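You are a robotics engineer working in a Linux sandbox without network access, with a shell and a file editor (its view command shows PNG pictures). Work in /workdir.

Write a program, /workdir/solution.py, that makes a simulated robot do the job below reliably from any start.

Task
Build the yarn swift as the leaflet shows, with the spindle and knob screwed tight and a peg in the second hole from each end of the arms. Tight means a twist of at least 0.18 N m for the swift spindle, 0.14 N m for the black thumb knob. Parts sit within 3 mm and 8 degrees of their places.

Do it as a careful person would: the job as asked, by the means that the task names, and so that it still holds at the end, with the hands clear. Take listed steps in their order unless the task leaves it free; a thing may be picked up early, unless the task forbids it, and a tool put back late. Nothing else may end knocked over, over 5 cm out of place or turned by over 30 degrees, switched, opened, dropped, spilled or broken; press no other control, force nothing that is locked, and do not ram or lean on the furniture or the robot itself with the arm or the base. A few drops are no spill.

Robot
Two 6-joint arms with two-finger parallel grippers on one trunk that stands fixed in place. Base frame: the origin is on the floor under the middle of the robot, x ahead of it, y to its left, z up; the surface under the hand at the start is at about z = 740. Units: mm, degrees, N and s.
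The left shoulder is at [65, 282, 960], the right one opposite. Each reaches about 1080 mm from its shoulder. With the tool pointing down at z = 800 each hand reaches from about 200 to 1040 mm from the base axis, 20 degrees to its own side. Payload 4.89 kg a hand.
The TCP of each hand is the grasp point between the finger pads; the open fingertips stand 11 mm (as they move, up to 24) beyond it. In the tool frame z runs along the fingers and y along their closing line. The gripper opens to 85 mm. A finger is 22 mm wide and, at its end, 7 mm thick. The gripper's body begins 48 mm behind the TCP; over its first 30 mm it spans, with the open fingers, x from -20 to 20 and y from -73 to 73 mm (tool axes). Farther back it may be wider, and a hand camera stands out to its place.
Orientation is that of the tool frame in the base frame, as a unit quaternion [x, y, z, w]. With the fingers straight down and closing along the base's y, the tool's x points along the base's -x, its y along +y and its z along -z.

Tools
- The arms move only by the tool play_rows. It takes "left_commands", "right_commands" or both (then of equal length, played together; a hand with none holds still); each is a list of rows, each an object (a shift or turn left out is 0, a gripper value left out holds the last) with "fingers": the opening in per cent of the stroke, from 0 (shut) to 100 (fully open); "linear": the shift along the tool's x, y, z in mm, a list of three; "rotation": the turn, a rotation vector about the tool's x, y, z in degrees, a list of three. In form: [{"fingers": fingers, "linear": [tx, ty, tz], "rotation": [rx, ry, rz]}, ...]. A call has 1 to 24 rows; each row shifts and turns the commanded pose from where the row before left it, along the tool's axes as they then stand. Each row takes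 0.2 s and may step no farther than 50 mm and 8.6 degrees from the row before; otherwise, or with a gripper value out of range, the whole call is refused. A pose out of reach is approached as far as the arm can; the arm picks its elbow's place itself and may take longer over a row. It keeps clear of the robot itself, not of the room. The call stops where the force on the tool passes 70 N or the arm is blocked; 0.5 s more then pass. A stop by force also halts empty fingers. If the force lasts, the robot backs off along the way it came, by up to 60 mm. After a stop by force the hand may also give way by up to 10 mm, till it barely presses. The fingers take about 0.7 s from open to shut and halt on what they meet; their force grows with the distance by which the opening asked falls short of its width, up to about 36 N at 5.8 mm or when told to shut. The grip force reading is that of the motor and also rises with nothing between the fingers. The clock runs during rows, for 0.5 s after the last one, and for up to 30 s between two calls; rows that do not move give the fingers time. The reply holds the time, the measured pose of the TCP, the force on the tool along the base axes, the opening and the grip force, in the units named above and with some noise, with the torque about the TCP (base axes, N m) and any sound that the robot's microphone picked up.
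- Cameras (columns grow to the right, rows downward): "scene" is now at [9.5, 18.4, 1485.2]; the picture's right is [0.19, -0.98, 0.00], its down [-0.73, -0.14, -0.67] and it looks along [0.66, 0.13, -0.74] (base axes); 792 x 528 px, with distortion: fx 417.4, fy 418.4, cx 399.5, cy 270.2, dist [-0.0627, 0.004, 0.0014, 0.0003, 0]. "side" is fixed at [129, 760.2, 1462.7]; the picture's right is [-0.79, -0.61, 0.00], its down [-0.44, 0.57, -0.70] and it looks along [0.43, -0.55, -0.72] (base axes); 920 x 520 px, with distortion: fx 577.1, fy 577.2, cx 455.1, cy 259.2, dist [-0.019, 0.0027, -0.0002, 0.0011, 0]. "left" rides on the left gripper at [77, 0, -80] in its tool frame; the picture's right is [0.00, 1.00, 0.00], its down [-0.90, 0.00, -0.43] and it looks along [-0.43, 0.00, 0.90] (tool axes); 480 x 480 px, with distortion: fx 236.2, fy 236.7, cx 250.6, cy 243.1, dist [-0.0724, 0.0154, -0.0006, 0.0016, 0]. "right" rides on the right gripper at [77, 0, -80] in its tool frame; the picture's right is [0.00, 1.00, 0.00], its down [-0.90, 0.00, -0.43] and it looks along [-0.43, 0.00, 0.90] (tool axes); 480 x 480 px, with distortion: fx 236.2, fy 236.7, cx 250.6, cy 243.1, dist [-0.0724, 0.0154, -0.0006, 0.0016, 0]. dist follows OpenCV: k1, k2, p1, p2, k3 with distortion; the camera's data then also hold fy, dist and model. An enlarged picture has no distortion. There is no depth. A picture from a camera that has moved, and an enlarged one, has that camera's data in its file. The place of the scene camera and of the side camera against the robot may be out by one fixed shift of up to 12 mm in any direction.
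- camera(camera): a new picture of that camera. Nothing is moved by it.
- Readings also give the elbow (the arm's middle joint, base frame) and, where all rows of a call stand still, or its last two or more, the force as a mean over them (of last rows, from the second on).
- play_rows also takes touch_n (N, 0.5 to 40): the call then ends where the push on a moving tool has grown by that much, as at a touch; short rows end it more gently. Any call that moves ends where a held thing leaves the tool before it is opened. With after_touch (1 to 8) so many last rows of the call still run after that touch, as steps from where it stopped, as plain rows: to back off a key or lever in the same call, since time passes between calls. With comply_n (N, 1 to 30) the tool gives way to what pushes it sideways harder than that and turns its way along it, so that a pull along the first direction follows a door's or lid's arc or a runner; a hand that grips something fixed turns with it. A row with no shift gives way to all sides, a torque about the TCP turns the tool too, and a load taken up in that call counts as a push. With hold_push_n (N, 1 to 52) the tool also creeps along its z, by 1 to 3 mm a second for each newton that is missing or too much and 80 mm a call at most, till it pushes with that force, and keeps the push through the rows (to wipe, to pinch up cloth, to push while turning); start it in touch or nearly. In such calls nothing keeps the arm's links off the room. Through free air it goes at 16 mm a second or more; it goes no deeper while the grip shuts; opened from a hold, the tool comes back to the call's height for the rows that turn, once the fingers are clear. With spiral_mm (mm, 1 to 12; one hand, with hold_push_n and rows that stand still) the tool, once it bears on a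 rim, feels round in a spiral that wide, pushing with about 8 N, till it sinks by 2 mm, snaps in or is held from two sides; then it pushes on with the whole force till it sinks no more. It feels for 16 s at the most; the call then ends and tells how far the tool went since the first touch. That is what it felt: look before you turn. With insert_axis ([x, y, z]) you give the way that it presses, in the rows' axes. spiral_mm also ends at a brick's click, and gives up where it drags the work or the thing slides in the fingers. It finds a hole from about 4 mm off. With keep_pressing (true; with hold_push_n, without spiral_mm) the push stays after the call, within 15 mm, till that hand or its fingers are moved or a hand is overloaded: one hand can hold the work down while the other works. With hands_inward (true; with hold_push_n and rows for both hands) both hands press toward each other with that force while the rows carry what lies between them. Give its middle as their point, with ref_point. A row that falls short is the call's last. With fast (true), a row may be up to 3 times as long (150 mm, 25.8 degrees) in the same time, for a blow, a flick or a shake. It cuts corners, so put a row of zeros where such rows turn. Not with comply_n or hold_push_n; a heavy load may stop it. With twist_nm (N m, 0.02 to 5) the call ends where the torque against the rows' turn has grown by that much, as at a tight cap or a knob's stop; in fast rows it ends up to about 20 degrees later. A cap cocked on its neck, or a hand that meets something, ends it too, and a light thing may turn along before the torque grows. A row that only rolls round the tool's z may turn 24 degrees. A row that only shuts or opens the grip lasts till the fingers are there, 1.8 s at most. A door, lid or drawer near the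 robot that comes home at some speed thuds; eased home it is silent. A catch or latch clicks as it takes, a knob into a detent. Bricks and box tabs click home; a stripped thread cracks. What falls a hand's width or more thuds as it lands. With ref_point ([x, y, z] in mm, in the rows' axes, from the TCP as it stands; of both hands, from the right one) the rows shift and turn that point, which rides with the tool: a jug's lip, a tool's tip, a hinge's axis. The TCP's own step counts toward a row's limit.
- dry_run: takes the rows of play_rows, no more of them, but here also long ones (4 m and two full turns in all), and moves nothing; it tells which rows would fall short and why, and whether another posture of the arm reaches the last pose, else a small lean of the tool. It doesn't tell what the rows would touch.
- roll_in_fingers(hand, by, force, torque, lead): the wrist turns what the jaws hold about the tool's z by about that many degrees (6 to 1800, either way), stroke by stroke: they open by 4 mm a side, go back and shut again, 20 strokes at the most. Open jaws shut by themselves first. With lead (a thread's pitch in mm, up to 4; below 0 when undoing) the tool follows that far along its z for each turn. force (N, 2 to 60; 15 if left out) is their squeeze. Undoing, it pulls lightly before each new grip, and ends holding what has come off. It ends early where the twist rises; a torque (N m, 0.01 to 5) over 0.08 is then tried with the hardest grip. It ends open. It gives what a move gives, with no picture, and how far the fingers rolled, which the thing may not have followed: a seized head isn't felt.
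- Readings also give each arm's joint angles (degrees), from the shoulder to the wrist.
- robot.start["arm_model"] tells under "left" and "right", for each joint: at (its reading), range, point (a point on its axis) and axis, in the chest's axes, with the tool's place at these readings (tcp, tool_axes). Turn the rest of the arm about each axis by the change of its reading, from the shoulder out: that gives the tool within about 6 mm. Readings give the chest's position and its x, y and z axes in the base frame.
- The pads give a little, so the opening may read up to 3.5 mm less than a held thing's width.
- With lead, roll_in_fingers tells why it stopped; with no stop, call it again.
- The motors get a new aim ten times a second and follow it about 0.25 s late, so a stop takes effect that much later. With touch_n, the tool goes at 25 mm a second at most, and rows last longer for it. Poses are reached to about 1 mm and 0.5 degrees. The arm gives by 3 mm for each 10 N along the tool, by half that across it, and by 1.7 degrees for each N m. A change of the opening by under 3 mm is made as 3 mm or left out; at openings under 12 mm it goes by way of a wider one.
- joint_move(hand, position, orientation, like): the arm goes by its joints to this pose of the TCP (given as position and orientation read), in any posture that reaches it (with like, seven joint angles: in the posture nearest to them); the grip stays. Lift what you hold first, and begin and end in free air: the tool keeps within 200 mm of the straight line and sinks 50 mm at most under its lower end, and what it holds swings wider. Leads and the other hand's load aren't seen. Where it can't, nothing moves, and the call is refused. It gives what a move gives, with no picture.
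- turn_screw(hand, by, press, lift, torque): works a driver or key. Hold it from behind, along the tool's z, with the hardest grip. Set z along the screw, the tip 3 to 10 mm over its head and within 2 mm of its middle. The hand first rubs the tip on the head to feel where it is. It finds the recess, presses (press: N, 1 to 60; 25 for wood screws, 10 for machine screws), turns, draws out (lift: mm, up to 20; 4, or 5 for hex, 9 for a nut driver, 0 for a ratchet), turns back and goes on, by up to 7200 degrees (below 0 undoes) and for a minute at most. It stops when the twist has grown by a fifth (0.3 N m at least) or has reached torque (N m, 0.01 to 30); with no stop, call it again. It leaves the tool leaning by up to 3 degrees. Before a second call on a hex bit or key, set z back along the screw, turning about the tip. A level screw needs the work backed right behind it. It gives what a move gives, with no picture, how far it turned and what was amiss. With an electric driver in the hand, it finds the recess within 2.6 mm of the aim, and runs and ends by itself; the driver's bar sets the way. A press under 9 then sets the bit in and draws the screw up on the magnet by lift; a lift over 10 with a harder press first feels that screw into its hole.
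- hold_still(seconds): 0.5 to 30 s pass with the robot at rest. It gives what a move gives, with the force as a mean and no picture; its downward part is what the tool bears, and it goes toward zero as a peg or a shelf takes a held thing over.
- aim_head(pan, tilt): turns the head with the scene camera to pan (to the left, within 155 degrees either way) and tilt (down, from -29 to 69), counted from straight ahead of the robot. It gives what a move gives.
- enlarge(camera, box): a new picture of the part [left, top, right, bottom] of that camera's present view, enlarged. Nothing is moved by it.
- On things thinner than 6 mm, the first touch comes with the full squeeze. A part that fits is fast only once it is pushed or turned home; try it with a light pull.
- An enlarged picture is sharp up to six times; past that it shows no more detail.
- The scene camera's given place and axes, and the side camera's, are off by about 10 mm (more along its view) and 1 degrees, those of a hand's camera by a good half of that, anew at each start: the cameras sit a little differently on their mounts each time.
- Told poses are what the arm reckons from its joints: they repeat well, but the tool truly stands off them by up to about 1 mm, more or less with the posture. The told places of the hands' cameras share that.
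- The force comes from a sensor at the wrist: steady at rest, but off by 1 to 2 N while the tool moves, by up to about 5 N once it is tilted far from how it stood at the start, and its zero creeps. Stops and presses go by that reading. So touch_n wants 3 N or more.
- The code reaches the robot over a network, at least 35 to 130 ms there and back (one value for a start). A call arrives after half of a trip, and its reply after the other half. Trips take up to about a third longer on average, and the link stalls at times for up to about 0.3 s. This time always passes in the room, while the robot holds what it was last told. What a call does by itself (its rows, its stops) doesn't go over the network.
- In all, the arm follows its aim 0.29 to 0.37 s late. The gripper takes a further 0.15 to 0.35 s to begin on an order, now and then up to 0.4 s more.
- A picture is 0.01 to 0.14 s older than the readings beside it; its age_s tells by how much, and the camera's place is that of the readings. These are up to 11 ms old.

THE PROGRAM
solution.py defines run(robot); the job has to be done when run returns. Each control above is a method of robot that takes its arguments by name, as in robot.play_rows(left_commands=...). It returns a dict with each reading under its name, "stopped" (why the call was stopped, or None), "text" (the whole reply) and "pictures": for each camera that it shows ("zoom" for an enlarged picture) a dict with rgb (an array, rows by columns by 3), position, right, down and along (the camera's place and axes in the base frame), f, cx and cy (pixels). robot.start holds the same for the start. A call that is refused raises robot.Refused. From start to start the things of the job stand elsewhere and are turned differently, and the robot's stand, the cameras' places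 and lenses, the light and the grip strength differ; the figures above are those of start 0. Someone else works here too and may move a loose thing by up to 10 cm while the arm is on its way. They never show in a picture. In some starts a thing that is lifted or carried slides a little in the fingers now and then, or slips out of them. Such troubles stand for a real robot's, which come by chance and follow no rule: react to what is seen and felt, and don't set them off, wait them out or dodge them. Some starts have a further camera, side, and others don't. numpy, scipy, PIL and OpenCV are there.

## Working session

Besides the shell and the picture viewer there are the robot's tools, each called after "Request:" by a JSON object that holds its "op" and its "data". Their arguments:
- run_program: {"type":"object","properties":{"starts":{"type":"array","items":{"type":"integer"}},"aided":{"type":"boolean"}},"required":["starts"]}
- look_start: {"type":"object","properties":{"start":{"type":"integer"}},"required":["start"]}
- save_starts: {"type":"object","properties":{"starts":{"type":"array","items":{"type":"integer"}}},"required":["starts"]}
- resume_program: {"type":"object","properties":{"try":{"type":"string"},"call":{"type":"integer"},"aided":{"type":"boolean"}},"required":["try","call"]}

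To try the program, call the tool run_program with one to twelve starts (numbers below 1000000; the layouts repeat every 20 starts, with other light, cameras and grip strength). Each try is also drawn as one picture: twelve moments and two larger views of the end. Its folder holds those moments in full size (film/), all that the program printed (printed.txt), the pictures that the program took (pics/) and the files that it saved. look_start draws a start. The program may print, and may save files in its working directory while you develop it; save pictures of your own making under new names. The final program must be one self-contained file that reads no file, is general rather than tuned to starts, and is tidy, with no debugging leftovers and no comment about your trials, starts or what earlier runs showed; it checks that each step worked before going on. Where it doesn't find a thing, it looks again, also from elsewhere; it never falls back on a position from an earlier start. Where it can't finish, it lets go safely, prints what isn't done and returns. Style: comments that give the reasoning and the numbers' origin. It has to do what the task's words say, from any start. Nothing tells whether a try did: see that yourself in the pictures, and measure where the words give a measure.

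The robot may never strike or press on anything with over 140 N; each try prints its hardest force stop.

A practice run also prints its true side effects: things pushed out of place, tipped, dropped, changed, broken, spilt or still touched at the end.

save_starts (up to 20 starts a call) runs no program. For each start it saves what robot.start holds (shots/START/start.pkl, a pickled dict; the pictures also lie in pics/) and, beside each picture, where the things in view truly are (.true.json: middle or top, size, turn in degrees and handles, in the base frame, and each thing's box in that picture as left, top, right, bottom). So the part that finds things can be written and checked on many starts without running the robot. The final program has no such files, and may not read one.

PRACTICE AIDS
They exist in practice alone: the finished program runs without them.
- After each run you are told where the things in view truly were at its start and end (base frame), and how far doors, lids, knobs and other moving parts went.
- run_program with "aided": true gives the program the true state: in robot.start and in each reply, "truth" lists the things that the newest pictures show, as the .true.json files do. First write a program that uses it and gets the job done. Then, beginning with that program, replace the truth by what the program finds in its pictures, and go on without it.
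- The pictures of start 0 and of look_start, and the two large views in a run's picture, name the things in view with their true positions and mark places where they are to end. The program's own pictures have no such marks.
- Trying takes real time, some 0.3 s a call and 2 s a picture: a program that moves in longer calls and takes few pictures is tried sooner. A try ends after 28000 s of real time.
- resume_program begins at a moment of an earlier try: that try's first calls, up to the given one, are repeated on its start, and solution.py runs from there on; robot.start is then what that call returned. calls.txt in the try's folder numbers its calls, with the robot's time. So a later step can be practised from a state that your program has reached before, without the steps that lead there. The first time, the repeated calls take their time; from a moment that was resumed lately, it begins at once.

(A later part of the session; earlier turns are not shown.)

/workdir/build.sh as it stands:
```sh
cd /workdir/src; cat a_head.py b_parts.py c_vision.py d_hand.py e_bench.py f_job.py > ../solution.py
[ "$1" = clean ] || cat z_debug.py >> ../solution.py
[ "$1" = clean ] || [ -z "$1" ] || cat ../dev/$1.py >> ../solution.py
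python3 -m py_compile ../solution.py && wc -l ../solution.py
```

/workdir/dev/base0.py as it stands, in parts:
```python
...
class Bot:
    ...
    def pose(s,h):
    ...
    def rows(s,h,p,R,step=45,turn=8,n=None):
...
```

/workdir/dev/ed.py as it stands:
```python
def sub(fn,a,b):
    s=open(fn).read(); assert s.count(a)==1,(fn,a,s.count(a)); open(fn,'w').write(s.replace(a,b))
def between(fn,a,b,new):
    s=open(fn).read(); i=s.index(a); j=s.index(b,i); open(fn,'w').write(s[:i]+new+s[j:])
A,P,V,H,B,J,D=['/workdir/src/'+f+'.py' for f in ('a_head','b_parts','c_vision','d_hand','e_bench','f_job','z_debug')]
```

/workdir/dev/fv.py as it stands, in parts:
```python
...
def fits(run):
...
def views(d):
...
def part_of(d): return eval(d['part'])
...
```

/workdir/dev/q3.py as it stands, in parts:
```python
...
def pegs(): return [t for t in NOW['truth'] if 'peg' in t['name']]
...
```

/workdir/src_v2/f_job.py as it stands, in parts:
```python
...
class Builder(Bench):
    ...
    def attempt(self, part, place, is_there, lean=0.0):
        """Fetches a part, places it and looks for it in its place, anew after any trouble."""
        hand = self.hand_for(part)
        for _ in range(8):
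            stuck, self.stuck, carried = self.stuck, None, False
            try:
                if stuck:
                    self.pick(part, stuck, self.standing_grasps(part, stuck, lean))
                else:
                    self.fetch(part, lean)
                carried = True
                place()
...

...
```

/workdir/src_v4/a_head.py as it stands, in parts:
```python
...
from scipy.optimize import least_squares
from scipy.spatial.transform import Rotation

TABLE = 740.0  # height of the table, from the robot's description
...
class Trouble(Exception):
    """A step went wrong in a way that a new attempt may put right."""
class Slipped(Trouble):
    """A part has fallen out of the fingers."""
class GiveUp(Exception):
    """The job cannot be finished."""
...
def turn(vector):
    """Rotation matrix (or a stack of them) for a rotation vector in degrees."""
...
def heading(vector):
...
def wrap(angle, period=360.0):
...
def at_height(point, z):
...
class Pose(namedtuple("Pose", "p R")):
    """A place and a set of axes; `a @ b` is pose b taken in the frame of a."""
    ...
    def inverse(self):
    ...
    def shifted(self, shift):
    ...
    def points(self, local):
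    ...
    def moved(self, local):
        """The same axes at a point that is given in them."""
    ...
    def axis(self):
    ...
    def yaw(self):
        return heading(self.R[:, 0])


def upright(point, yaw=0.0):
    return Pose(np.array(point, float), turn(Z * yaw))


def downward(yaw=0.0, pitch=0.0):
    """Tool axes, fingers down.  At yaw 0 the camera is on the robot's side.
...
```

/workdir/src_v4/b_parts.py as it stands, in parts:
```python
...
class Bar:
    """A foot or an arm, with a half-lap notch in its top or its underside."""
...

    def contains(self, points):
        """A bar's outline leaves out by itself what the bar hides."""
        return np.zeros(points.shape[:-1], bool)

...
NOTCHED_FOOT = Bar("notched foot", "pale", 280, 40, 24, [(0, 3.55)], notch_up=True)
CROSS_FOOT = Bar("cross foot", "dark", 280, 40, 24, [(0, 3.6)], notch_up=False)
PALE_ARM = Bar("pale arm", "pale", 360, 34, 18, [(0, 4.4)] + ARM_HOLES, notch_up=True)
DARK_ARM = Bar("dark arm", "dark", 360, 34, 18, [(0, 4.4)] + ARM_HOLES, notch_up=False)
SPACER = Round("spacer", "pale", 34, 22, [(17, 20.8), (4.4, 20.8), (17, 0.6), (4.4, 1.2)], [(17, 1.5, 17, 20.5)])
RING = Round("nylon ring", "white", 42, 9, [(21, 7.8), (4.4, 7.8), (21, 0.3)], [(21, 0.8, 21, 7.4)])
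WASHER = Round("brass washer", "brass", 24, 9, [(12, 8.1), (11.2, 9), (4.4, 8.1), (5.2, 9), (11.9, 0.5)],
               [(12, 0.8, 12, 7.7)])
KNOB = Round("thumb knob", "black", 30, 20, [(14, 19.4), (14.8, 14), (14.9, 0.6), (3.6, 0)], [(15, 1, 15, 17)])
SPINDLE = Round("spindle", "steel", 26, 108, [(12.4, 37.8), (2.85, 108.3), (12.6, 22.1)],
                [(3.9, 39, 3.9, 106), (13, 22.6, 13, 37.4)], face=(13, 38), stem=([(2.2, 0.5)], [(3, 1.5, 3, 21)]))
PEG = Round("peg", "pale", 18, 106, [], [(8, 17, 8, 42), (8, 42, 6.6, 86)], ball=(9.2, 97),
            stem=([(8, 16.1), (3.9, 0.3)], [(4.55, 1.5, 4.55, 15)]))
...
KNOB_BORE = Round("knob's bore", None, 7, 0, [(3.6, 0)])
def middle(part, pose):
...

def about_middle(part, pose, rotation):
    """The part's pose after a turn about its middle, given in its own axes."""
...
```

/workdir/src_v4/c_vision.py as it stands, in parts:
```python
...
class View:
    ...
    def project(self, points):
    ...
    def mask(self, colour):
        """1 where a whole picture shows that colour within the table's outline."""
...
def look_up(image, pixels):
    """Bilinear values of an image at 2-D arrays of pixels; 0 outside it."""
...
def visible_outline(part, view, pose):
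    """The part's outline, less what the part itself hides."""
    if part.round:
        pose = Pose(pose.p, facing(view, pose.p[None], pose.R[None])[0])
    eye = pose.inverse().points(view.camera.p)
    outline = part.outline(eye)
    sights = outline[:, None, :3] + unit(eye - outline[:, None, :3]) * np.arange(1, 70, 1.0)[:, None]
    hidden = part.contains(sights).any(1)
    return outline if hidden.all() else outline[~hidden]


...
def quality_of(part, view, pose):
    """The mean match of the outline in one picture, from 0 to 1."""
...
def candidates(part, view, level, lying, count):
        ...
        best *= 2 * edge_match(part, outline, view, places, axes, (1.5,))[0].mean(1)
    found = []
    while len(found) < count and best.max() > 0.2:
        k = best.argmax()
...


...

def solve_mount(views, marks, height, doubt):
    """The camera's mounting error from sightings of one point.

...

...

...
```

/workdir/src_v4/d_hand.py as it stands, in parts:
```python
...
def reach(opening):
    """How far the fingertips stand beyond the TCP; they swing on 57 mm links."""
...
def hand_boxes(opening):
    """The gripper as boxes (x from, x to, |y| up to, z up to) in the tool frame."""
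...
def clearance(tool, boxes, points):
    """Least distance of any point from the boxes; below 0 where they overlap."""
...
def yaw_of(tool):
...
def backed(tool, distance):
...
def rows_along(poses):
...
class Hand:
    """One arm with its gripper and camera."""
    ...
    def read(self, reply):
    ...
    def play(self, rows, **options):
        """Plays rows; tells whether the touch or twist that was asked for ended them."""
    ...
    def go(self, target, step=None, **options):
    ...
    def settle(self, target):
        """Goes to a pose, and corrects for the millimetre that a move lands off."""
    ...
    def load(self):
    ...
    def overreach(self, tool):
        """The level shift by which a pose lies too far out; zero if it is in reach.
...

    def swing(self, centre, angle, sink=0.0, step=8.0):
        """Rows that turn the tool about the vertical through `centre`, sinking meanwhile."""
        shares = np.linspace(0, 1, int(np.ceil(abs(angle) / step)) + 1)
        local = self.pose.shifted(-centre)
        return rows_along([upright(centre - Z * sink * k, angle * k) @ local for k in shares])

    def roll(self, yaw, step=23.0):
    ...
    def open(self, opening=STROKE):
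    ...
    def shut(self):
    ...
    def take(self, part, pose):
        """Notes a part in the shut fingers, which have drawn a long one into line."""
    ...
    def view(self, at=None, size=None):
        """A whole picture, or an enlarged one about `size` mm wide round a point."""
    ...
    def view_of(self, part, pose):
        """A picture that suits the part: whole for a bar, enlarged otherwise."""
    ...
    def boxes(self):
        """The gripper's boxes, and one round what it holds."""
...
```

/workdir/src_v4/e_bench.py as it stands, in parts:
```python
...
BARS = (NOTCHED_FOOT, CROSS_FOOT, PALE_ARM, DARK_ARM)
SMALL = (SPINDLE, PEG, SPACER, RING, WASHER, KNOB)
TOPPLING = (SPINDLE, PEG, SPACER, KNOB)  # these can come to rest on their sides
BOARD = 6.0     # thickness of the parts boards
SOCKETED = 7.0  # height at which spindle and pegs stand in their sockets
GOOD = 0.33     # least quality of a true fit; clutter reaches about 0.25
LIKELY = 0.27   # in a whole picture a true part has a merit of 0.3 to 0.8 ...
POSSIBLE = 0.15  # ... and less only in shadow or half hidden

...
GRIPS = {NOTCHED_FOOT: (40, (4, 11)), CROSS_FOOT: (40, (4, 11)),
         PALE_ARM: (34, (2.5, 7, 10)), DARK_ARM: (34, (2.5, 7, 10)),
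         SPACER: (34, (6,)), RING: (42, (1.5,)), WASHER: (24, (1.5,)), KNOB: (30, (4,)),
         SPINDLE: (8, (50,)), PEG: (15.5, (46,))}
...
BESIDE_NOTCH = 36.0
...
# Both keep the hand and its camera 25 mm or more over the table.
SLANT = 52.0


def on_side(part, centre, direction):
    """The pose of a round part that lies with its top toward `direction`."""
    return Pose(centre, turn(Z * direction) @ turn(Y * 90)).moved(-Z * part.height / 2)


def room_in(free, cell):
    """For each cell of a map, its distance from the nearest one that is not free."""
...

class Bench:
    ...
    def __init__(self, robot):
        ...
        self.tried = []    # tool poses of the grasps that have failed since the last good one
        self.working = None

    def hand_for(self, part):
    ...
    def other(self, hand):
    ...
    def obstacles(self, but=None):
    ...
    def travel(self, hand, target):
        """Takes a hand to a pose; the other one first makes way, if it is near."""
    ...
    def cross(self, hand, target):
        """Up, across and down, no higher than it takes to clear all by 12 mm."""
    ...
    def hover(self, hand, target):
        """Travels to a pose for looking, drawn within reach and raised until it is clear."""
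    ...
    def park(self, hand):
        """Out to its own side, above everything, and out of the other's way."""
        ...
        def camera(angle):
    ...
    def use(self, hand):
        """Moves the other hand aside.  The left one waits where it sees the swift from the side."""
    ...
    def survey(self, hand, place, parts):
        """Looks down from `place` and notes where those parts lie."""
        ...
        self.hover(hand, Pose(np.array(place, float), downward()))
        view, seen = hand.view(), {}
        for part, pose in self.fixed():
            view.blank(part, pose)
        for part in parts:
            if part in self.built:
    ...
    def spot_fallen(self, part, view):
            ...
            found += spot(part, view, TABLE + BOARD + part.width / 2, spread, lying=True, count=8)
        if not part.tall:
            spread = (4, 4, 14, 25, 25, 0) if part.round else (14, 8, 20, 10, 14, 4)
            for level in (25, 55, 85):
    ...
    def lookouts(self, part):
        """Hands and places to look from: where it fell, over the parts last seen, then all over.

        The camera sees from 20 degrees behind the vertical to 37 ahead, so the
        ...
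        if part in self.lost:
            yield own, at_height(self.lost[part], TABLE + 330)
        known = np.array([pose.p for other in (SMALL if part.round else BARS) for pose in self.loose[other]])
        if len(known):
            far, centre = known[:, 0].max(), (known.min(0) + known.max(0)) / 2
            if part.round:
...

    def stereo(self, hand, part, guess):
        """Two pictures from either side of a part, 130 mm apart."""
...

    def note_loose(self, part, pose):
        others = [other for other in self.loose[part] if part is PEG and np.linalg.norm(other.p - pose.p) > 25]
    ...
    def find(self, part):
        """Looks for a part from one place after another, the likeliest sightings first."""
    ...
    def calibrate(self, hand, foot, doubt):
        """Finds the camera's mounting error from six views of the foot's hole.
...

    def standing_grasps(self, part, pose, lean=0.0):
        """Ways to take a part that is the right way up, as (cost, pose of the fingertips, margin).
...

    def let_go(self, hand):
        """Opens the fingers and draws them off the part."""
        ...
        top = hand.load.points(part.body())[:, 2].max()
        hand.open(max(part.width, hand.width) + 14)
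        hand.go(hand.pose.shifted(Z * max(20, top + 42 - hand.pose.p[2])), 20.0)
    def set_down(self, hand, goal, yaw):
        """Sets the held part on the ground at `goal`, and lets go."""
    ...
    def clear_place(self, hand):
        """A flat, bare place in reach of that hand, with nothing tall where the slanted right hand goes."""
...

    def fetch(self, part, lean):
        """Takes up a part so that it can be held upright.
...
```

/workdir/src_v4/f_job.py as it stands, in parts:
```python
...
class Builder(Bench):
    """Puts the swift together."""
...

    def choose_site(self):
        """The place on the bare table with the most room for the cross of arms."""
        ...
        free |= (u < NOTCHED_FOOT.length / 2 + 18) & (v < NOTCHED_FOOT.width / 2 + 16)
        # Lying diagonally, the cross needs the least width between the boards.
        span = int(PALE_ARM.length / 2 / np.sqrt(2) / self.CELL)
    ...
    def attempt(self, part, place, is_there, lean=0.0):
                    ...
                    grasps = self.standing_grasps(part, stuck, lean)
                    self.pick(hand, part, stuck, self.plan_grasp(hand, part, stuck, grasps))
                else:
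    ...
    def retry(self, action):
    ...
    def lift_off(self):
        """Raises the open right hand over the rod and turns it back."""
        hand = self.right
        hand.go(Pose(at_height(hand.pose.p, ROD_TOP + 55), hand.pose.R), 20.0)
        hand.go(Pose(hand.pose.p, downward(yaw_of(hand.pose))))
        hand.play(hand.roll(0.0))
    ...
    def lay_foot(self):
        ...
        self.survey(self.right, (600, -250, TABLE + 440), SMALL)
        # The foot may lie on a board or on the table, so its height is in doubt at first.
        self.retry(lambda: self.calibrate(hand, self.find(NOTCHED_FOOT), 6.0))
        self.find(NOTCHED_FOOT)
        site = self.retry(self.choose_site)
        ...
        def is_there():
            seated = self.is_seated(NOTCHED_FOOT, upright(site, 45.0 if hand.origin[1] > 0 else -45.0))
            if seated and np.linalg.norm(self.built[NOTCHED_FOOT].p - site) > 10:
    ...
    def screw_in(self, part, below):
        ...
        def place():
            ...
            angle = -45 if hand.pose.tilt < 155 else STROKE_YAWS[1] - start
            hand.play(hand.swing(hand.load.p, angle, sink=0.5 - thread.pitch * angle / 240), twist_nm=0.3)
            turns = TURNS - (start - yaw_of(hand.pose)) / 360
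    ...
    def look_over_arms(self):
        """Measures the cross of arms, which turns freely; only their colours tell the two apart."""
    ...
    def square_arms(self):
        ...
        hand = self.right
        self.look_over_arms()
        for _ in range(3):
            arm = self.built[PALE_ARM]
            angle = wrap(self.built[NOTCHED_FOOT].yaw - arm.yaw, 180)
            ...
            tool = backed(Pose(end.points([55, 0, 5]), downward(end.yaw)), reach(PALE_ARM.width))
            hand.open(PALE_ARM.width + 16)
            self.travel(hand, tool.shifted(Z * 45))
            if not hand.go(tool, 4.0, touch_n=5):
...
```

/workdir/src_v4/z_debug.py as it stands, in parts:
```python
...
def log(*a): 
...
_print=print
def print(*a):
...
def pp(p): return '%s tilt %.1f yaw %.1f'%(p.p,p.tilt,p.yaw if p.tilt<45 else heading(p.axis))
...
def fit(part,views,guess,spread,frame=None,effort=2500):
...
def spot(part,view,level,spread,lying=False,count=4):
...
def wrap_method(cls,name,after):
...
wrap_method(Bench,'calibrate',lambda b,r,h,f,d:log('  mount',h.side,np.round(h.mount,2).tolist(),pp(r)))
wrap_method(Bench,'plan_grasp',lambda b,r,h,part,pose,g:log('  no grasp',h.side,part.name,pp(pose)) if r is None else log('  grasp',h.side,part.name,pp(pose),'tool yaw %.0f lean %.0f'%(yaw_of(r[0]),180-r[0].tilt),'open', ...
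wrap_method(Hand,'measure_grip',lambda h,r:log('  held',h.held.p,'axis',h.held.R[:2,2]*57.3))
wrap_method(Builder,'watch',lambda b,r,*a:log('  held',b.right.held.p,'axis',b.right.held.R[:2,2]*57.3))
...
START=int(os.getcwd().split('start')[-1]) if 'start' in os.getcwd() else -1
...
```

View /tmp/a.png

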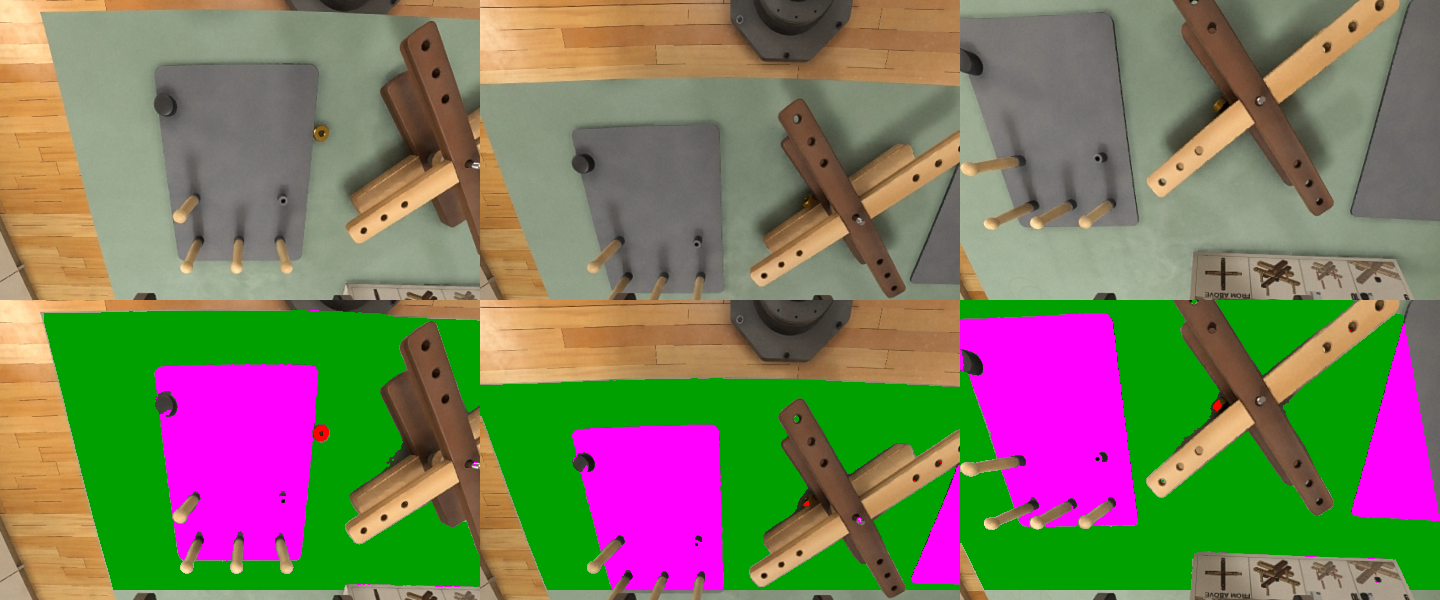

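```bash
cd /workdir
cd dev; cat > e22.py <<'E'
from ed import *
# ---- parts
sub(P,'''    def contains(self, points):
        """A bar's outline leaves''','''    def rolled(self, roll):
        """An upright bar that looks like this one rolled by quarter turns, and its pose in this one's frame."""
        flat = roll % 180 == 0
        width, height = (self.width, self.height) if flat else (self.height, self.width)
        double = Bar(self.name, self.colour, self.length, width, height,
                     self.holes if flat else [], flat and self.notch_up == (roll == 0))
        return double, Pose(Z * self.height / 2, turn(-X * roll)).moved(-Z * height / 2)

    def contains(self, points):
        """A bar's outline leaves''')
sub(A,'''        return heading(self.R[:, 0])
''','''        return heading(self.R[:, 0])

    @property
    def roll(self):
        """The turn about its own x, to the nearest quarter."""
        return 90 * round(heading(self.R[2, :0:-1]) / 90)
''')
sub(V,'''    eye = pose.inverse().points(view.camera.p)
''','''    elif pose.roll:
        double, frame = part.rolled(pose.roll)
        outline = visible_outline(double, view, pose @ frame)
        return np.hstack([frame.points(outline[:, :3]), outline[:, 3:] @ frame.R.T])
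    eye = pose.inverse().points(view.camera.p)
''')
E
python3 e22.py; cat > w17.py <<'E'
from fv import *
for run in ('039_start12','039_start5','039_start7','039_start1','039_start13'):
    F=fits(run)
    for n,d in F.items():
        if d['who']=='inspect' and not part_of(d).round and n not in (65,66,67):
            part=part_of(d); V=views(d); p=Pose(*d['pose']); f=about_middle(part,p,X*180)
            s=fit(part,V,about_middle(part,p,X*90),(14,20,20,15,5,4),middle(part,p),effort=8000)
            print(run[-2:],n,part.name,'%.2f flipped %.2f side %.2f'%(np.mean([quality_of(part,v,p) for v in V]),np.mean([quality_of(part,v,f) for v in V]),s[1]))
F=fits('039_start13')
for n in range(68,80):
    v=views(F[n])[0]; r=spot(WASHER,v,758,(4,4,4,15,15,0),lying=True,count=8); print(n,[(round(m,2),middle(WASHER,p).p,round(heading(p.axis))) for m,p in r])
E
python3 w17.py
```

```text
12 3 notched foot 0.68 flipped 0.61 side 0.55
12 5 notched foot 0.82 flipped 0.73 side 0.47
12 8 notched foot 0.50 flipped 0.52 side 0.50
12 10 notched foot 0.81 flipped 0.72 side 0.54
12 15 cross foot 0.82 flipped 0.62 side 0.52
12 51 pale arm 0.80 flipped 0.71 side 0.45
12 58 dark arm 0.77 flipped 0.63 side 0.52
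12 64 dark arm 0.69 flipped 0.76 side 0.53
t5 3 notched foot 0.48 flipped 0.42 side 0.51
t5 5 notched foot 0.82 flipped 0.72 side 0.53
t5 8 notched foot 0.82 flipped 0.72 side 0.52
t5 11 notched foot 0.82 flipped 0.73 side 0.52
t7 3 notched foot 0.82 flipped 0.71 side 0.45
t7 5 notched foot 0.83 flipped 0.71 side 0.49
t7 8 notched foot 0.83 flipped 0.72 side 0.51
t7 13 cross foot 0.77 flipped 0.56 side 0.49
t7 46 pale arm 0.82 flipped 0.72 side 0.35
t7 53 dark arm 0.76 flipped 0.61 side 0.45
t1 3 notched foot 0.57 flipped 0.53 side 0.54
t1 5 notched foot 0.81 flipped 0.74 side 0.55
t1 8 notched foot 0.81 flipped 0.72 side 0.51
t1 13 cross foot 0.82 flipped 0.61 side 0.37
t1 49 pale arm 0.75 flipped 0.69 side 0.39
t1 56 dark arm 0.77 flipped 0.62 side 0.52
13 3 notched foot 0.65 flipped 0.58 side 0.50
13 5 notched foot 0.81 flipped 0.72 side 0.47
13 8 notched foot 0.81 flipped 0.72 side 0.47
13 13 cross foot 0.77 flipped 0.57 side 0.48
13 46 pale arm 0.73 flipped 0.66 side 0.44
13 53 dark arm 0.75 flipped 0.61 side 0.49
68 [(0.21, array([604.2, -84.3, 754.7]), 65), (0.0, array([556.2,  83.1, 755.7]), 131), (0.0, array([527.1, 119.2, 755.6]), 131)]
69 [(0.23, array([602.3, -88.4, 758.4]), 43), (0.07, array([715.1, -87.9, 760.3]), 69), (0.01, array([ 740.9, -118. ,  756.7]), 109), (0.0, array([685.5, -65.4, 756.1]), 19)]
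70 [(0.32, array([604. , -86.6, 761.6]), 50), (0.0, array([ 710.2, -128.4,  758. ]), 159), (0.0, array([504.8, 151. , 759.9]), 35), (0.0, array([529.5, 121.8, 758.5]), 30)]
71 [(0.01, array([520.3,  73.6, 757.6]), 105)]
72 [(0.02, array([536.5,  21.4, 758.2]), 105), (0.0, array([ 720.5, -217.7,  756.6]), 47), (0.0, array([ 695.2, -192.2,  758.8]), 76)]
73 [(0.25, array([604.4, -85.7, 757.7]), 51), (0.03, array([504.3,  88.2, 757.4]), 168), (0.0, array([532.2,  60.5, 758.6]), 40)]
74 [(0.26, array([603.9, -91.4, 757.7]), 126), (0.0, array([559.1,  94.7, 760.2]), 55)]
75 [(0.15, array([604.5, -90.7, 756.7]), 67)]
76 [(0.23, array([604.6, -88. , 758.8]), 158), (0.0, array([698.6, -77.1, 758.7]), 106)]
77 [(0.01, array([522.6,  23.1, 758.6]), 153), (0.01, array([504.5,  60.9, 758.3]), 100), (0.0, array([ 702.4, -201.7,  756.8]), 60), (0.0, array([545.7,   5.3, 756.2]), 45), (0.0, array([ 687.9, -173.7,  761.8]), 145)]
78 [(0.21, array([602.5, -93. , 758.2]), 74), (0.0, array([524.5, 131. , 755.1]), 85), (0.0, array([577.8,  63.7, 756.3]), 1), (0.0, array([547.7, 100.5, 756.1]), 76)]
79 [(0.32, array([605.6, -86.1, 758. ]), 45), (0.0, array([544.1,  71.8, 758.8]), 105)]
```

```bash
cd /workdir/dev; cat > e23.py <<'E'
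from ed import *
sub(A,'from scipy.spatial.transform','from scipy.spatial import cKDTree\nfrom scipy.spatial.transform')
sub(H,'''    def swing(self, centre, angle, sink=0.0, step=8.0):
        """Rows that turn the tool about the vertical through `centre`, sinking meanwhile."""
        shares = np.linspace(0, 1, int(np.ceil(abs(angle) / step)) + 1)
        local = self.pose.shifted(-centre)
        return rows_along([upright(centre - Z * sink * k, angle * k) @ local for k in shares])
''','''    def swing(self, centre, angle, shift=0 * Z, step=8.0):
        """Rows that turn the tool about the vertical through `centre` and shift it, `step` degrees or mm each."""
        shares = np.linspace(0, 1, int(np.ceil(max(abs(angle), np.linalg.norm(shift)) / step)) + 1)
        local = self.pose.shifted(-centre)
        return rows_along([upright(centre + shift * k, angle * k) @ local for k in shares])
''')
sub(J,'sink=0.5 - thread.pitch * angle / 240)','Z * (thread.pitch * angle / 240 - 0.5))')
sub(B,'''TOPPLING = (SPINDLE, PEG, SPACER, KNOB)  # these can come to rest on their sides
''','')
sub(B,'''GOOD = 0.33     # least quality of a true fit; clutter reaches about 0.25
''','''GOOD = 0.33     # least quality of a true fit; clutter reaches about 0.25
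TRUE_BAR = 0.56  # a loose bar fits with 0.75, and with 0.5 on the other one of its colour
''')
sub(B,'''SLANT = 52.0
''','''SLANT = 52.0

# room is what the hand has to spare on all sides; lift how far it starts back from its pose.
Grasp = namedtuple("Grasp", "hand tool width opening room lift")
''')
sub(B,'''        self.working = None
''','''        self.homes = {}    # where the parts were first taken from
        self.relief = np.full(self.GROUND.shape[:2], np.nan)  # 0 where table has been seen, BOARD where board
        self.working = None
''')
sub(B,'''        view, seen = hand.view(), {}
''','''        view, seen = hand.view(), {}
        for surface, height in (("table", 0), ("board", BOARD)):
            self.relief[look_up(view.mask(surface), view.project(self.GROUND + Z * height)) > 0.5] = height
''')
between(B,'''        found = []
        if part in TOPPLING:''','''        if not part.tall:
            spread = (4, 4, 14''','''        if part.round:
            spread = (4, 4, 8, 6, 14, 0) if part.tall else (4, 4, 4, 15, 15, 0)
            found = spot(part, view, TABLE + (BOARD + part.width) / 2, spread, lying=True, count=8)
        else:
            found = [(merit, pose.shifted(Z * (part.width - part.height) / 2)) for merit, pose
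                     in spot(part.rolled(90)[0], view, TABLE + (BOARD + part.width) / 2, (14, 8, 8, 0, 8, 4))]
''')
sub(B,'''"""Hands and places to look from: where it fell, over the parts last seen, then all over.
''','''"""Hands and places to look from: where it fell, over the swift and the parts last seen, then all over.
''')
sub(B,'''            yield own, at_height(self.lost[part], TABLE + 330)
''','''            yield own, at_height(self.lost[part], TABLE + 330)
            if self.built:  # with the camera right over it, all four corners between the feet show
                yield own, at_height(self.built[NOTCHED_FOOT].p, TABLE + 260) + X * own.eye.p[0]
''')
between(B,'    def stereo(','    def note_loose(','''    def arm_points(self):
        """Points on the arms of the swift, which overhang the table."""
        return np.vstack([self.built[arm].points(arm.body()) for arm in (PALE_ARM, DARK_ARM) if arm in self.built]
                         + [[0, 0, 0]])

    def stereo(self, hand, part, guess):
        """Two pictures of a part from about 130 mm apart, and from a side where the arms do not hide it."""
        yaw, centre = 0.0 if part.round else wrap(guess.yaw, 180), middle(part, guess).p
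        above = centre + Z * (part.height / 2 + 150 if part.tall and guess.tilt < 45 else 210)
        pairs = [[above + turn(Z * yaw) @ [-47, side, 0] for side in (65, -65)]]
        if part.round and part not in self.built:
            pairs += [[above + turn(Z * angle) @ [-75, side, 0] for side in (55, -55)] for angle in range(0, 360, 15)]
        arms = cKDTree(self.arm_points())
        pair = max(pairs, key=lambda eyes: min(30, *(arms.query(np.linspace(centre, eye, 30))[0].min() for eye in eyes)))
        views = []
        for place in sorted(pair - downward(yaw) @ hand.eye.p, key=lambda p: np.linalg.norm(p - hand.pose.p)):
            self.hover(hand, Pose(place, downward(yaw)))
            views.append(hand.view_of(part, guess))
        return views

    def inspect(self, hand, part, guess, fallen=False):
        """The pose of a loose part from close by, or None if it is not there."""
        pose, quality = measure_loose(part, self.stereo(hand, part, guess), guess, fallen)
        if quality < (GOOD if part.round else TRUE_BAR):
            return None
        # The way it must be resting tells its height better than the pictures do.
        height = pose.p[2] - TABLE
        # A narrow bar's roll is judged less well than its slope.
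        slope = np.degrees(abs(pose.R[2, 0]))
        if (pose.tilt < 8 if part.round else slope < 1.8 and pose.tilt < 4.8) and height < SOCKETED + 3:
            rest = 0 if height < BOARD / 2 else SOCKETED if part.tall else BOARD
            return upright(at_height(pose.points(Z * part.height), TABLE + rest), pose.yaw)
        return pose

''')
between(B,'def on_side(','def room_in(','')
sub(P,'''def about_middle(''','''def on_side(part, centre, direction):
    """The pose of a round part that lies with its top toward `direction`."""
    return Pose(centre, turn(Z * direction) @ turn(Y * 90)).moved(-Z * part.height / 2)


def about_middle(''')
sub(V,'''def solve_mount(''','''def measure_loose(part, views, guess, fallen):
    """Pose and quality of a loose part; one that has fallen may lie in any way."""
    centre, fits = middle(part, guess).p, []
    level = upright(centre - Z * part.height / 2, guess.yaw)
    if part.tall and guess.tilt < 45:
        fits.append(fit(part, views, level, (10, 10, 9, 0, 0, 0)))
    elif not part.tall:  # it may lean over a board's edge: a disc by up to 25 degrees
        spread = (12, 12, 8, 30, 30, 0) if part.round else (10, 10, 9, 15, 5, 4)
        fits.append(fit(part, views, level, spread, effort=5000))
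        if fallen and guess.tilt < 45:
            for roll in (0, 0, 0) if part.round else (0, 0, 180, 90, 90):
                fits.append(fit(part, views, about_middle(part, guess, X * roll), np.add(spread, (4, 6, 14, 5, 0, 0)),
                                middle(part, guess), effort=15000))
    if fallen and part.round and (guess.tilt > 45 or not part.tall):
        for offset in (0, 180, 0, 180) if part.tall else range(0, 360, 45):
            way = on_side(part, centre, heading(guess.axis) + offset)
            spread = (16, 12, 16, 10, 24, 0) if part.tall else (12, 12, 12, 28, 45, 0)
            fits.append(fit(part.bare, views, way, spread, middle(part, way), effort=8000))
    pose, quality = max(fits, key=lambda pair: pair[1])
    flipped = about_middle(part, pose, X * 180)
    if part.tall or not fallen:
        return pose, quality
    if not part.round:  # its notch and the depth of its middle hole tell which face is up
        return max((pose, flipped), key=lambda way: sum(quality_of(part, view, way) for view in views)), quality
    pose, flipped = sorted((pose, flipped), key=lambda way: way.tilt * (part is not KNOB))
    if part is KNOB and pose.tilt < 45 and fit(KNOB_BORE, views, flipped, (2, 2, 2, 0, 0, 0), effort=300)[1] > 0.55:
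        return flipped, quality
    return pose, quality


def solve_mount(''')
between(B,'    def standing_grasps(','    def let_go(','''    def standing_grasps(self, part, pose, lean=0.0, stations=(BESIDE_NOTCH,)):
        """Ways to take a bar, or a round part that stands, as (cost, pose of the fingertips, width, margin).

        lean is the least angle by which the fingers are to point away from the
        camera, which adds to the hand's reach; stations are places along a bar.
        """
        width, levels = GRIPS[part]
        if part.round:
            pitches = (-lean, -lean - 10) if part.tall else (0, 10, -10, 20, -20)
            ways = [(abs(pitch + lean) / 6 + abs(aside) / 2, aside, yaw, pitch) for yaw in range(-180, 180, 10)
                    for pitch in pitches for aside in ((0,) if part.tall else (0, 4, -4))]
            margins = (9,) if part.tall else (8, 5)
        else:
            double, frame = part.rolled(pose.roll)
            pose, width, levels = pose @ frame, double.width, np.add(levels, double.height - part.height)
            ways = [(abs(pitch) / 5 + rank, station, yaw, pitch) for rank, station in enumerate(stations)
                    for yaw in (0, 180) for pitch in (0, -8, -16)]
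            margins = (6, 4, 2.5)
        for cost, aside, yaw, pitch in ways:
            for level in levels:
                # Pitched fingers dip one corner, so they are held that much higher.
                place = turn(Z * yaw) @ [aside, 0, level + 11 * np.sin(np.radians(abs(pitch)))]
                tips = pose @ Pose(place, downward(yaw, pitch))
                corners = tips.points([[x, y * (width / 2 + 12), 0] for x in (-11, 11) for y in (-1, 1)])
                if corners[:, 2].min() > TABLE + 0.7:
                    for margin in margins:
                        yield cost + (level - levels[0]) / 3 + (margins[0] - margin) / 3, tips, width, margin

    def fallen_grasps(self, part, pose, slanted):
        """Ways to take a round part however it lies: slanted, or else from above."""
        floor = max(pose.points(part.body())[:, 2].min(), TABLE)
        # Along a spindle or peg, the first stretch leaves its lower end in view.
        stations = (60, 50, 72, 84) + (() if slanted else (97,)) if part.tall else (part.height / 2,)
        stations += (30,) * (part is PEG and not slanted)
        if abs(pose.tilt - 90) > 75:
            ways = [(0, yaw) for yaw in range(-120, 121, 15)]
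        else:  # taken askew, a long part turns into line as the fingers shut
            ways = [(abs(skew) / 8, heading(pose.axis) + skew + back) for back in ((0,) if slanted else (0, 180))
                    for skew in ((0, 20, -20) if part.tall and not slanted else (0,))]
        for rank, station in enumerate(stations):
            for cost, yaw in ways:
                for pitch in (SLANT,) if slanted else (0, 15, -15, 30, -30, 45):
                    tips = backed(Pose(pose.points(Z * station), downward(yaw, pitch)), -1.5 if slanted else -7)
                    tips = tips.shifted(Z * max(floor + 1.2 + 11 * np.sin(np.radians(abs(pitch))) - tips.p[2], 0))
                    for margin in (9,) if cost else (8, 4):
                        yield cost + rank + abs(pitch) / 15 + abs(8 - margin) / 3, tips, GRIPS[part][0], margin

    def board_points(self):
        """Points on the boards; grey patches under 60 mm wide are something else."""
        board = self.relief == BOARD
        core = room_in(board, self.CELL) > 30
        return self.GROUND[board & (room_in(~core, self.CELL) < 32)] + Z * BOARD

    def plan_grasp(self, hand, part, pose, grasps):
        """The plainest of those grasps that is in reach and leaves room round the hand; else None."""
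        def near(points, least, most):
            distance = np.linalg.norm((points - pose.p)[:, :2], axis=1)
            return np.vstack([points[(distance >= least) & (distance < most)], [0, 0, 0]])

        body = pose.points(part.body())
        # A rod that passes through the part is no obstacle.
        points = near(self.obstacles(but=pose), 8 * (part.round and pose.tilt < 45), 350)
        edge = near(self.board_points(), 0, 150 * (part.round and body[:, 2].min() < TABLE + BOARD / 2))
        enough, options = 8.0 if part.round else 3.0, []
        for cost, tips, width, margin in grasps:
            tool, opening = backed(tips, reach(width)), width + 2 * margin
            excess = np.linalg.norm(hand.overreach(tool))
            if abs(yaw_of(tool)) <= 125 and excess < 12:
                room = min(clearance(tool, hand_boxes(opening), points), enough)
                off_board = min(clearance(tool, hand_boxes(opening)[:2], edge), 5)
                cost += sum(4 for other in self.tried if np.abs(other.p - tool.p).max() < 6
                            and np.abs(other.R - tool.R).max() < 0.2)
                # The hand starts with its fingertips 16 mm over the part.
                lift = (body[:, 2].max() + 16 - tips.p[2]) / -tool.axis[2]
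                options.append((1.5 * (room + off_board) - cost - abs(yaw_of(tool)) / 60 - excess / 3,
                                Grasp(hand, tool, width, opening, room, lift)))
        for _, grasp in sorted(options, key=lambda option: -option[0]):
            # The boxes are 2 mm larger than the hand.  The ways down and up have to be clear too.
            if grasp.room > -2 and all(
                    clearance(backed(grasp.tool, back).shifted(Z * up), hand_boxes(grasp.opening), points) > -2
                    for up in range(0, 180, 15) for back in (0, grasp.lift)):
                return grasp
        return None

    def pick(self, part, pose, grasp):
        if grasp is None:
            raise Trouble(f"the {part.name} lies so that it cannot be taken")
        hand, standing = grasp.hand, pose.tilt < 45
        self.use(hand)
        self.tried.append(grasp.tool)
        hand.open(grasp.opening)
        self.travel(hand, backed(grasp.tool, grasp.lift))
        # It looks once more, in case the part has been moved meanwhile.
        seen, quality = fit(part if standing else part.bare, [hand.view_of(part, pose)], pose,
                            (5, 5, 0, 0, 0, 0 if part.round and standing else 2),
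                            upright(middle(part, pose).p), effort=1000)
        if quality < GOOD:
            raise Trouble(f"the {part.name} is no longer where it was seen")
        tool = seen @ pose.inverse() @ grasp.tool
        hand.settle(backed(tool, grasp.lift))
        if hand.go(backed(tool, 7), 5.0, touch_n=6) or hand.go(tool, 1.5, touch_n=6):
            # A stop just short is at the board, on which the part then rests as well.
            if np.linalg.norm(hand.pose.p - tool.p) > (4 if standing else 7):
                hand.go(backed(tool, grasp.lift))
                raise Trouble(f"the fingers met something beside the {part.name}")
        hand.shut()
        if abs(hand.width - grasp.width) > 3:
            hand.open(grasp.opening)
            hand.go(backed(tool, grasp.lift))
            raise Trouble(f"the fingers missed the {part.name}")
        hand.take(part, seen)
        self.tried = []
        self.homes.setdefault(part, seen)
        self.loose[part] = [other for other in self.loose[part] if other is not pose]
        if part.tall and standing and abs(pose.p[2] - TABLE - SOCKETED) < 0.1:
            self.sockets.append(upright(at_height(pose.p, TABLE + BOARD)))
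        else:
            self.lost.pop(part, None)
        hand.go(hand.pose.shifted(Z * (40 if standing else 80)), 10.0)

''')
sub(B,'''        hand.open(max(part.width, hand.width) + 14)''','''        hand.open(max(part.width * part.round, hand.width) + 14)''')
s=open(B).read(); s=s[:s.index('    def fetch(')]+'''    def move_swift(self, grasp, parts, angle=0.0, shift=0 * Z):
        """Takes hold of the swift and slowly turns or slides those parts of it."""
        hand, centre = grasp.hand, self.built[NOTCHED_FOOT].p
        self.use(hand)
        hand.open(grasp.opening)
        self.travel(hand, backed(grasp.tool, grasp.lift))
        if not hand.go(grasp.tool, 4.0, touch_n=5):
            hand.shut()
            hand.play(hand.swing(centre, angle, shift, step=2.0))
            hand.open(grasp.opening)
            for part in parts:
                self.built[part] = self.built[part].shifted(shift) @ upright((0, 0, 0), angle)
            self.pegs = {hole: upright(centre + shift, angle) @ pose.shifted(-centre)
                         for hole, pose in self.pegs.items()}
        hand.go(hand.pose.shifted(Z * 50))

    def make_room(self, part, pose):
        """Slides the swift away from a part that has rolled against it; tells whether that was possible."""
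        body = pose.points(part.body())
        body = body[body[:, 2] < TABLE + 12]
        if not self.built or not len(body):
            return False
        swift = np.vstack([known.points(other.body()) for other, known in self.built.items()])
        feet, fallen = swift[swift[:, 2] < TABLE + 1], cKDTree(body[:, :2])
        others = cKDTree(np.vstack([known.points(other.body()) for other, poses in self.loose.items()
                                    for known in poses if known is not pose]
                                   + [self.GROUND[room_in(self.relief == 0, self.CELL) == 0]]))

        def gap(shift):
            return min(fallen.query((feet + shift)[:, :2])[0].min(), 85)

        shifts = []
        for way in turn(Z * np.arange(0, 360, 10)[:, None]) @ X:
            for length in range(20, 130, 10):
                if others.query(swift + way * length)[0].min() < 10 or gap(way * length) < gap(0) + 0.35 * length:
                    break
                shifts.append(way * length)
        bar = [bar for bar in BARS if bar in self.built][-1]
        grasps = [self.plan_grasp(hand, bar, self.built[bar], self.standing_grasps(
            bar, self.built[bar], stations=(55, -75, -100))) for hand in (self.left, self.right)]
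        grasps = [grasp for grasp in grasps if grasp and grasp.room > 2]
        if not shifts or not grasps:
            return False
        # Farther than 820 from its base, the right hand would have to lean to the last hole.
        far = self.built[bar].p - self.right.base
        shift = max(shifts, key=lambda shift: gap(shift) - 0.05 * np.linalg.norm(shift)
                    - 0.4 * max(np.linalg.norm((far + shift)[:2]) - 820, 0))
        self.move_swift(grasps[0], list(self.built), shift=shift)
        return True

    def turn_over(self):
        """Rolls the bar in the left hand right way up, by passing it to the right hand and back.

        The hands meet at right angles round the bar, so each pass makes a quarter
        turn.  If the first is enough, they meet side by side for the second.
        """
        part = self.left.part
        for giver, taker in ((self.left, self.right), (self.right, self.left)):
            grip = middle(part, giver.held).inverse()
            roll = (Pose(0 * Z, downward()) @ giver.held).roll
            step, end = int(np.clip(roll, -90, 90)), np.sign(grip.p[0])
            bar = upright((480, 0, TABLE + 220), 90 * end * giver.outward)
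            self.cross(giver, Pose(bar.p, bar.R @ turn(X * (roll - step / 2))) @ grip)
            # The taker leans toward its own end of the bar, which keeps the wrists apart.
            double = part.rolled(roll - step)[0]
            tips = Pose(np.array([-end * BESIDE_NOTCH, 0, -2]), downward(90 - 90 * end, -20))
            tool = backed(Pose(bar.p, bar.R @ turn(X * step / 2)) @ tips, reach(double.width))
            taker.open(double.width + 30)
            self.cross(taker, backed(tool, 60).shifted(Y * taker.outward * 160))
            taker.go(backed(tool, 60), 25.0)
            if not taker.go(tool, 5.0, touch_n=6):
                taker.shut()
            if abs(taker.width - double.width) > 4:
                taker.open(double.width + 30)
                taker.go(backed(tool, 70))
                raise Trouble(f"the {part.name} could not be handed over")
            taker.take(part, giver.load)
            giver.open(giver.width + 20)
            giver.go(backed(giver.pose, 60), 15.0)
            giver.go(giver.pose.shifted(Y * giver.outward * 200))
            self.working, taker.origin = taker, (self.homes[part], wrap(self.homes[part].yaw, 180))
        self.park(self.right)

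    def lay_out(self, hand, place):
        """Sets a part that has been rescued down again, as near to upright as this grip allows."""
        part = hand.part
        if not part.round:
            home = self.homes[part]
            if hand.load.roll and abs(hand.held.inverse().p[0]) < BESIDE_NOTCH + 15:
                self.turn_over()
            roll = (Pose(0 * Z, downward()) @ hand.held).roll
            self.set_down(hand, home @ part.rolled(roll)[1].inverse(), wrap(home.yaw, 180))
        else:
            pitch = heading([-hand.held.axis[2], hand.held.axis[0]])  # of the hand, if the part stood
            if SLANT - 95 < pitch < SLANT and not part.tall:
                self.set_down(hand, upright(place), 0.0 if abs(pitch) < 25 else -90 * np.sign(pitch))
            else:
                self.set_down(hand, on_side(part, place + Z * part.width / 2, -90), 90 * np.sign(pitch))
        self.lost[part] = hand.pose.p

    def fetch(self, part, lean):
        """Takes up a part so that it can be held upright.

        A round one that has fallen over is laid in a clear place with its top to
        the right, taken there at a slant and given a quarter turn.  One that is
        on its head takes two such turns.  What has rolled out of the right hand's
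        reach is brought to the clear place by the left one.  A bar that lies badly
        goes back to its board first.
        """
        own, place = self.hand_for(part), None
        for _ in range(8):
            pose = self.find(part)
            ready = (place is not None and np.linalg.norm(middle(part, pose).p - place) < 70 and pose.axis[1] < -0.85)
            final, rescues = None, []
            if pose.tilt < 40:
                final = self.plan_grasp(own, part, pose, self.standing_grasps(part, pose, lean))
            elif ready and part.tall:
                final = self.plan_grasp(own, part, pose, self.fallen_grasps(part, pose, True))
            if final and (final.room > 2 or part not in self.lost) and not self.is_covered(part, pose):
                return self.pick(part, pose, final)
            if not part.round:
                rescues = [self.plan_grasp(own, part, pose,
                                           self.standing_grasps(part, pose, stations=(BESIDE_NOTCH, 70, 100)))]
            elif pose.tilt > 40 or not part.tall:
                rescues = [self.plan_grasp(hand, part, pose, self.fallen_grasps(part, pose, ready or pose.tilt > 135))
                           for hand in (self.right, self.left)]
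            grasp = max(filter(None, [final] + rescues), key=lambda grasp: min(grasp.room, 2), default=None)
            if (not grasp or grasp.room < 2 or self.is_covered(part, pose)) and self.make_room(part, pose):
                continue
            if grasp is final:
                return self.pick(part, pose, final)
            if part.round and place is None:
                place = self.clear_place(grasp.hand)
                self.note_loose(part, pose)
            self.pick(part, pose, grasp)
            self.lay_out(grasp.hand, place)
        raise Trouble(f"the {part.name} cannot be stood up")

    def is_covered(self, part, pose):
        """Whether a part would strike the swift's arms from below if it were lifted."""
        body, arms = pose.points(part.body()), self.arm_points()
        below = body[body[:, 2] < arms[0, 2] - 5]
        return len(below) > 0 and cKDTree(arms[:, :2]).query(below[:, :2])[0].min() < 6
'''
open(B,'w').write(s)
sub(J,'self.pick(hand, part, stuck, self','self.pick(part, stuck, self')
between(J,'''            hand.open(PALE_ARM.width + 16)
            self.travel''','''            self.look_over_arms()

    def hole''','''            self.move_swift(Grasp(self.right, tool, PALE_ARM.width, PALE_ARM.width + 16, None, 45),
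                            (PALE_ARM, DARK_ARM), angle)
''')
sub(J,'''        hand = self.right
        self.look_over_arms()
''','''        self.look_over_arms()
''')
sub(J,'''        # Lying diagonally, the cross''','''        self.relief[free & (self.relief != BOARD)] = 0
        # Lying diagonally, the cross''')
sub(J,'''        # The foot may lie on a board or on the table, so its height is in doubt at first.
        self.retry(lambda: self.calibrate(hand, self.find(NOTCHED_FOOT), 6.0))
''','''        # The foot may lie on a board or on the table, so its height is in doubt at first.
        self.retry(lambda: self.calibrate(hand, self.sight_foot(), 3.0))
''')
sub(J,'''    def choose_site(self):''','''    def sight_foot(self):
        """The notched foot as well as a camera that is not yet calibrated can see it."""
        sightings = []
        for hand, place in self.lookouts(NOTCHED_FOOT):
            sightings += self.survey(hand, place, BARS)[1][NOTCHED_FOOT]
            merit, pose = max(sightings, key=lambda pair: pair[0], default=(0, None))
            if merit > TRUE_BAR:
                break
        if merit < LIKELY:
            raise GiveUp("the notched foot is nowhere to be seen")
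        return upright(at_height(pose.p, TABLE + 1), pose.yaw)

    def choose_site(self):''')
sub(J,'upright(site, 45.0 if hand.origin[1] > 0 else -45.0))','upright(site, 45.0 if hand.origin[1] > 0 else -45.0), slack=7.0)')
between(D,"wrap_method(Bench,'plan_grasp'","wrap_method(Hand,'measure_grip'","""wrap_method(Bench,'plan_grasp',lambda b,r,h,part,pose,g:log('  no grasp',h.side,part.name,pp(pose)) if r is None else log('  grasp',h.side,part.name,pp(pose),'tool yaw %.0f pitch %.0f'%(yaw_of(r.tool),np.degrees(np.arcsin(r.tool.R[2,0]))),'open',r.opening,'room %.1f'%r.room))
wrap_method(Bench,'move_swift',lambda b,r,g,parts,angle=0,shift=0:log('  MOVED',angle,shift))
""")
E
python3 e23.py; cd ..; sh build.sh; grep -h "inspect" runs/02[23]*/log.txt runs/017*/log.txt | grep -E "foot|arm" | grep -v "fit#3 " | sed 's/.*inspect \(.*\) q \([0-9.]*\).*/\2/' | sort | head -8 | tr '\n' ' '
```

```text
2104 ../solution.py
0.60 0.60 0.60 0.60 0.71 0.73 0.74 0.74 
```

```bash
cd /workdir; cat > dev/drop.py <<'E'

# ---- practice-only: lets parts fall on the way, to exercise the recovery
def print(*a): log('>>>',*a); str(a[0]).startswith(('stopped','done: set')) and _print('%.0f'%NOW['t'],*a)
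G=np.random.default_rng(START+int(time.time())); DROP={'left':None}
CHANCE={NOTCHED_FOOT:.35,CROSS_FOOT:.5,PALE_ARM:.5,DARK_ARM:.5,SPINDLE:.6,SPACER:.6,RING:.6,WASHER:.7,KNOB:.7,PEG:.4}
_attempt=Builder.attempt
def attempt(b,part,place,is_there,lean=0.0):
    DROP['armed']=G.uniform()<CHANCE[part]; DROP['b']=b; DROP['left']=None; _attempt(b,part,place,is_there,lean); DROP['left']=None
Builder.attempt=attempt
def _take(h,r,part,pose):
    if DROP.get('armed'):
        b=DROP['b']; DROP['armed']=False
        far=np.linalg.norm(b.built[NOTCHED_FOOT].p-pose.p) if b.built else 60
        DROP['left']=G.uniform(35 if part.tall else 20,far+40)
wrap_method(Hand,'take',_take)
_Play=Hand.play
def play(h,rows,**o):
    if h.part and DROP['left'] is not None and not o:
        for k,row in enumerate(rows):
            DROP['left']-=np.linalg.norm(row.get('linear',[0]))
            if DROP['left']<0:
                DROP['left']=None; part=h.part; _Play(h,rows[:k+1]); back=h.pose
                if part.round: twist=[0,G.uniform(-30,50) if not part.tall else G.uniform(-12,12),0]; up=15
                elif G.uniform()<.6: twist=[G.choice([-1,1])*G.uniform(45,70),0,0]; up=90
                else: twist=[0,0,0]; up=0
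                top=Pose(h.pose.p+Z*up,turn(Z*G.uniform(-1,1)*(50 if part.round else 0))@h.pose.R@turn(twist))
                while clearance(top,h.boxes(),DROP['b'].obstacles())<15: top=top.shifted(Z*10)
                high=Pose(top.p,back.R); h.go(high); h.go(top)
                h.part=None; _Play(h,[{'fingers':100}]+[{}]*3); h.go(high); log('DROPPED',part.name,h.pose.p,twist)
                raise Slipped(f"the {part.name} was dropped")
    return _Play(h,rows,**o)
Hand.play=play
E
sh build.sh drop
```

```text
2136 ../solution.py
```

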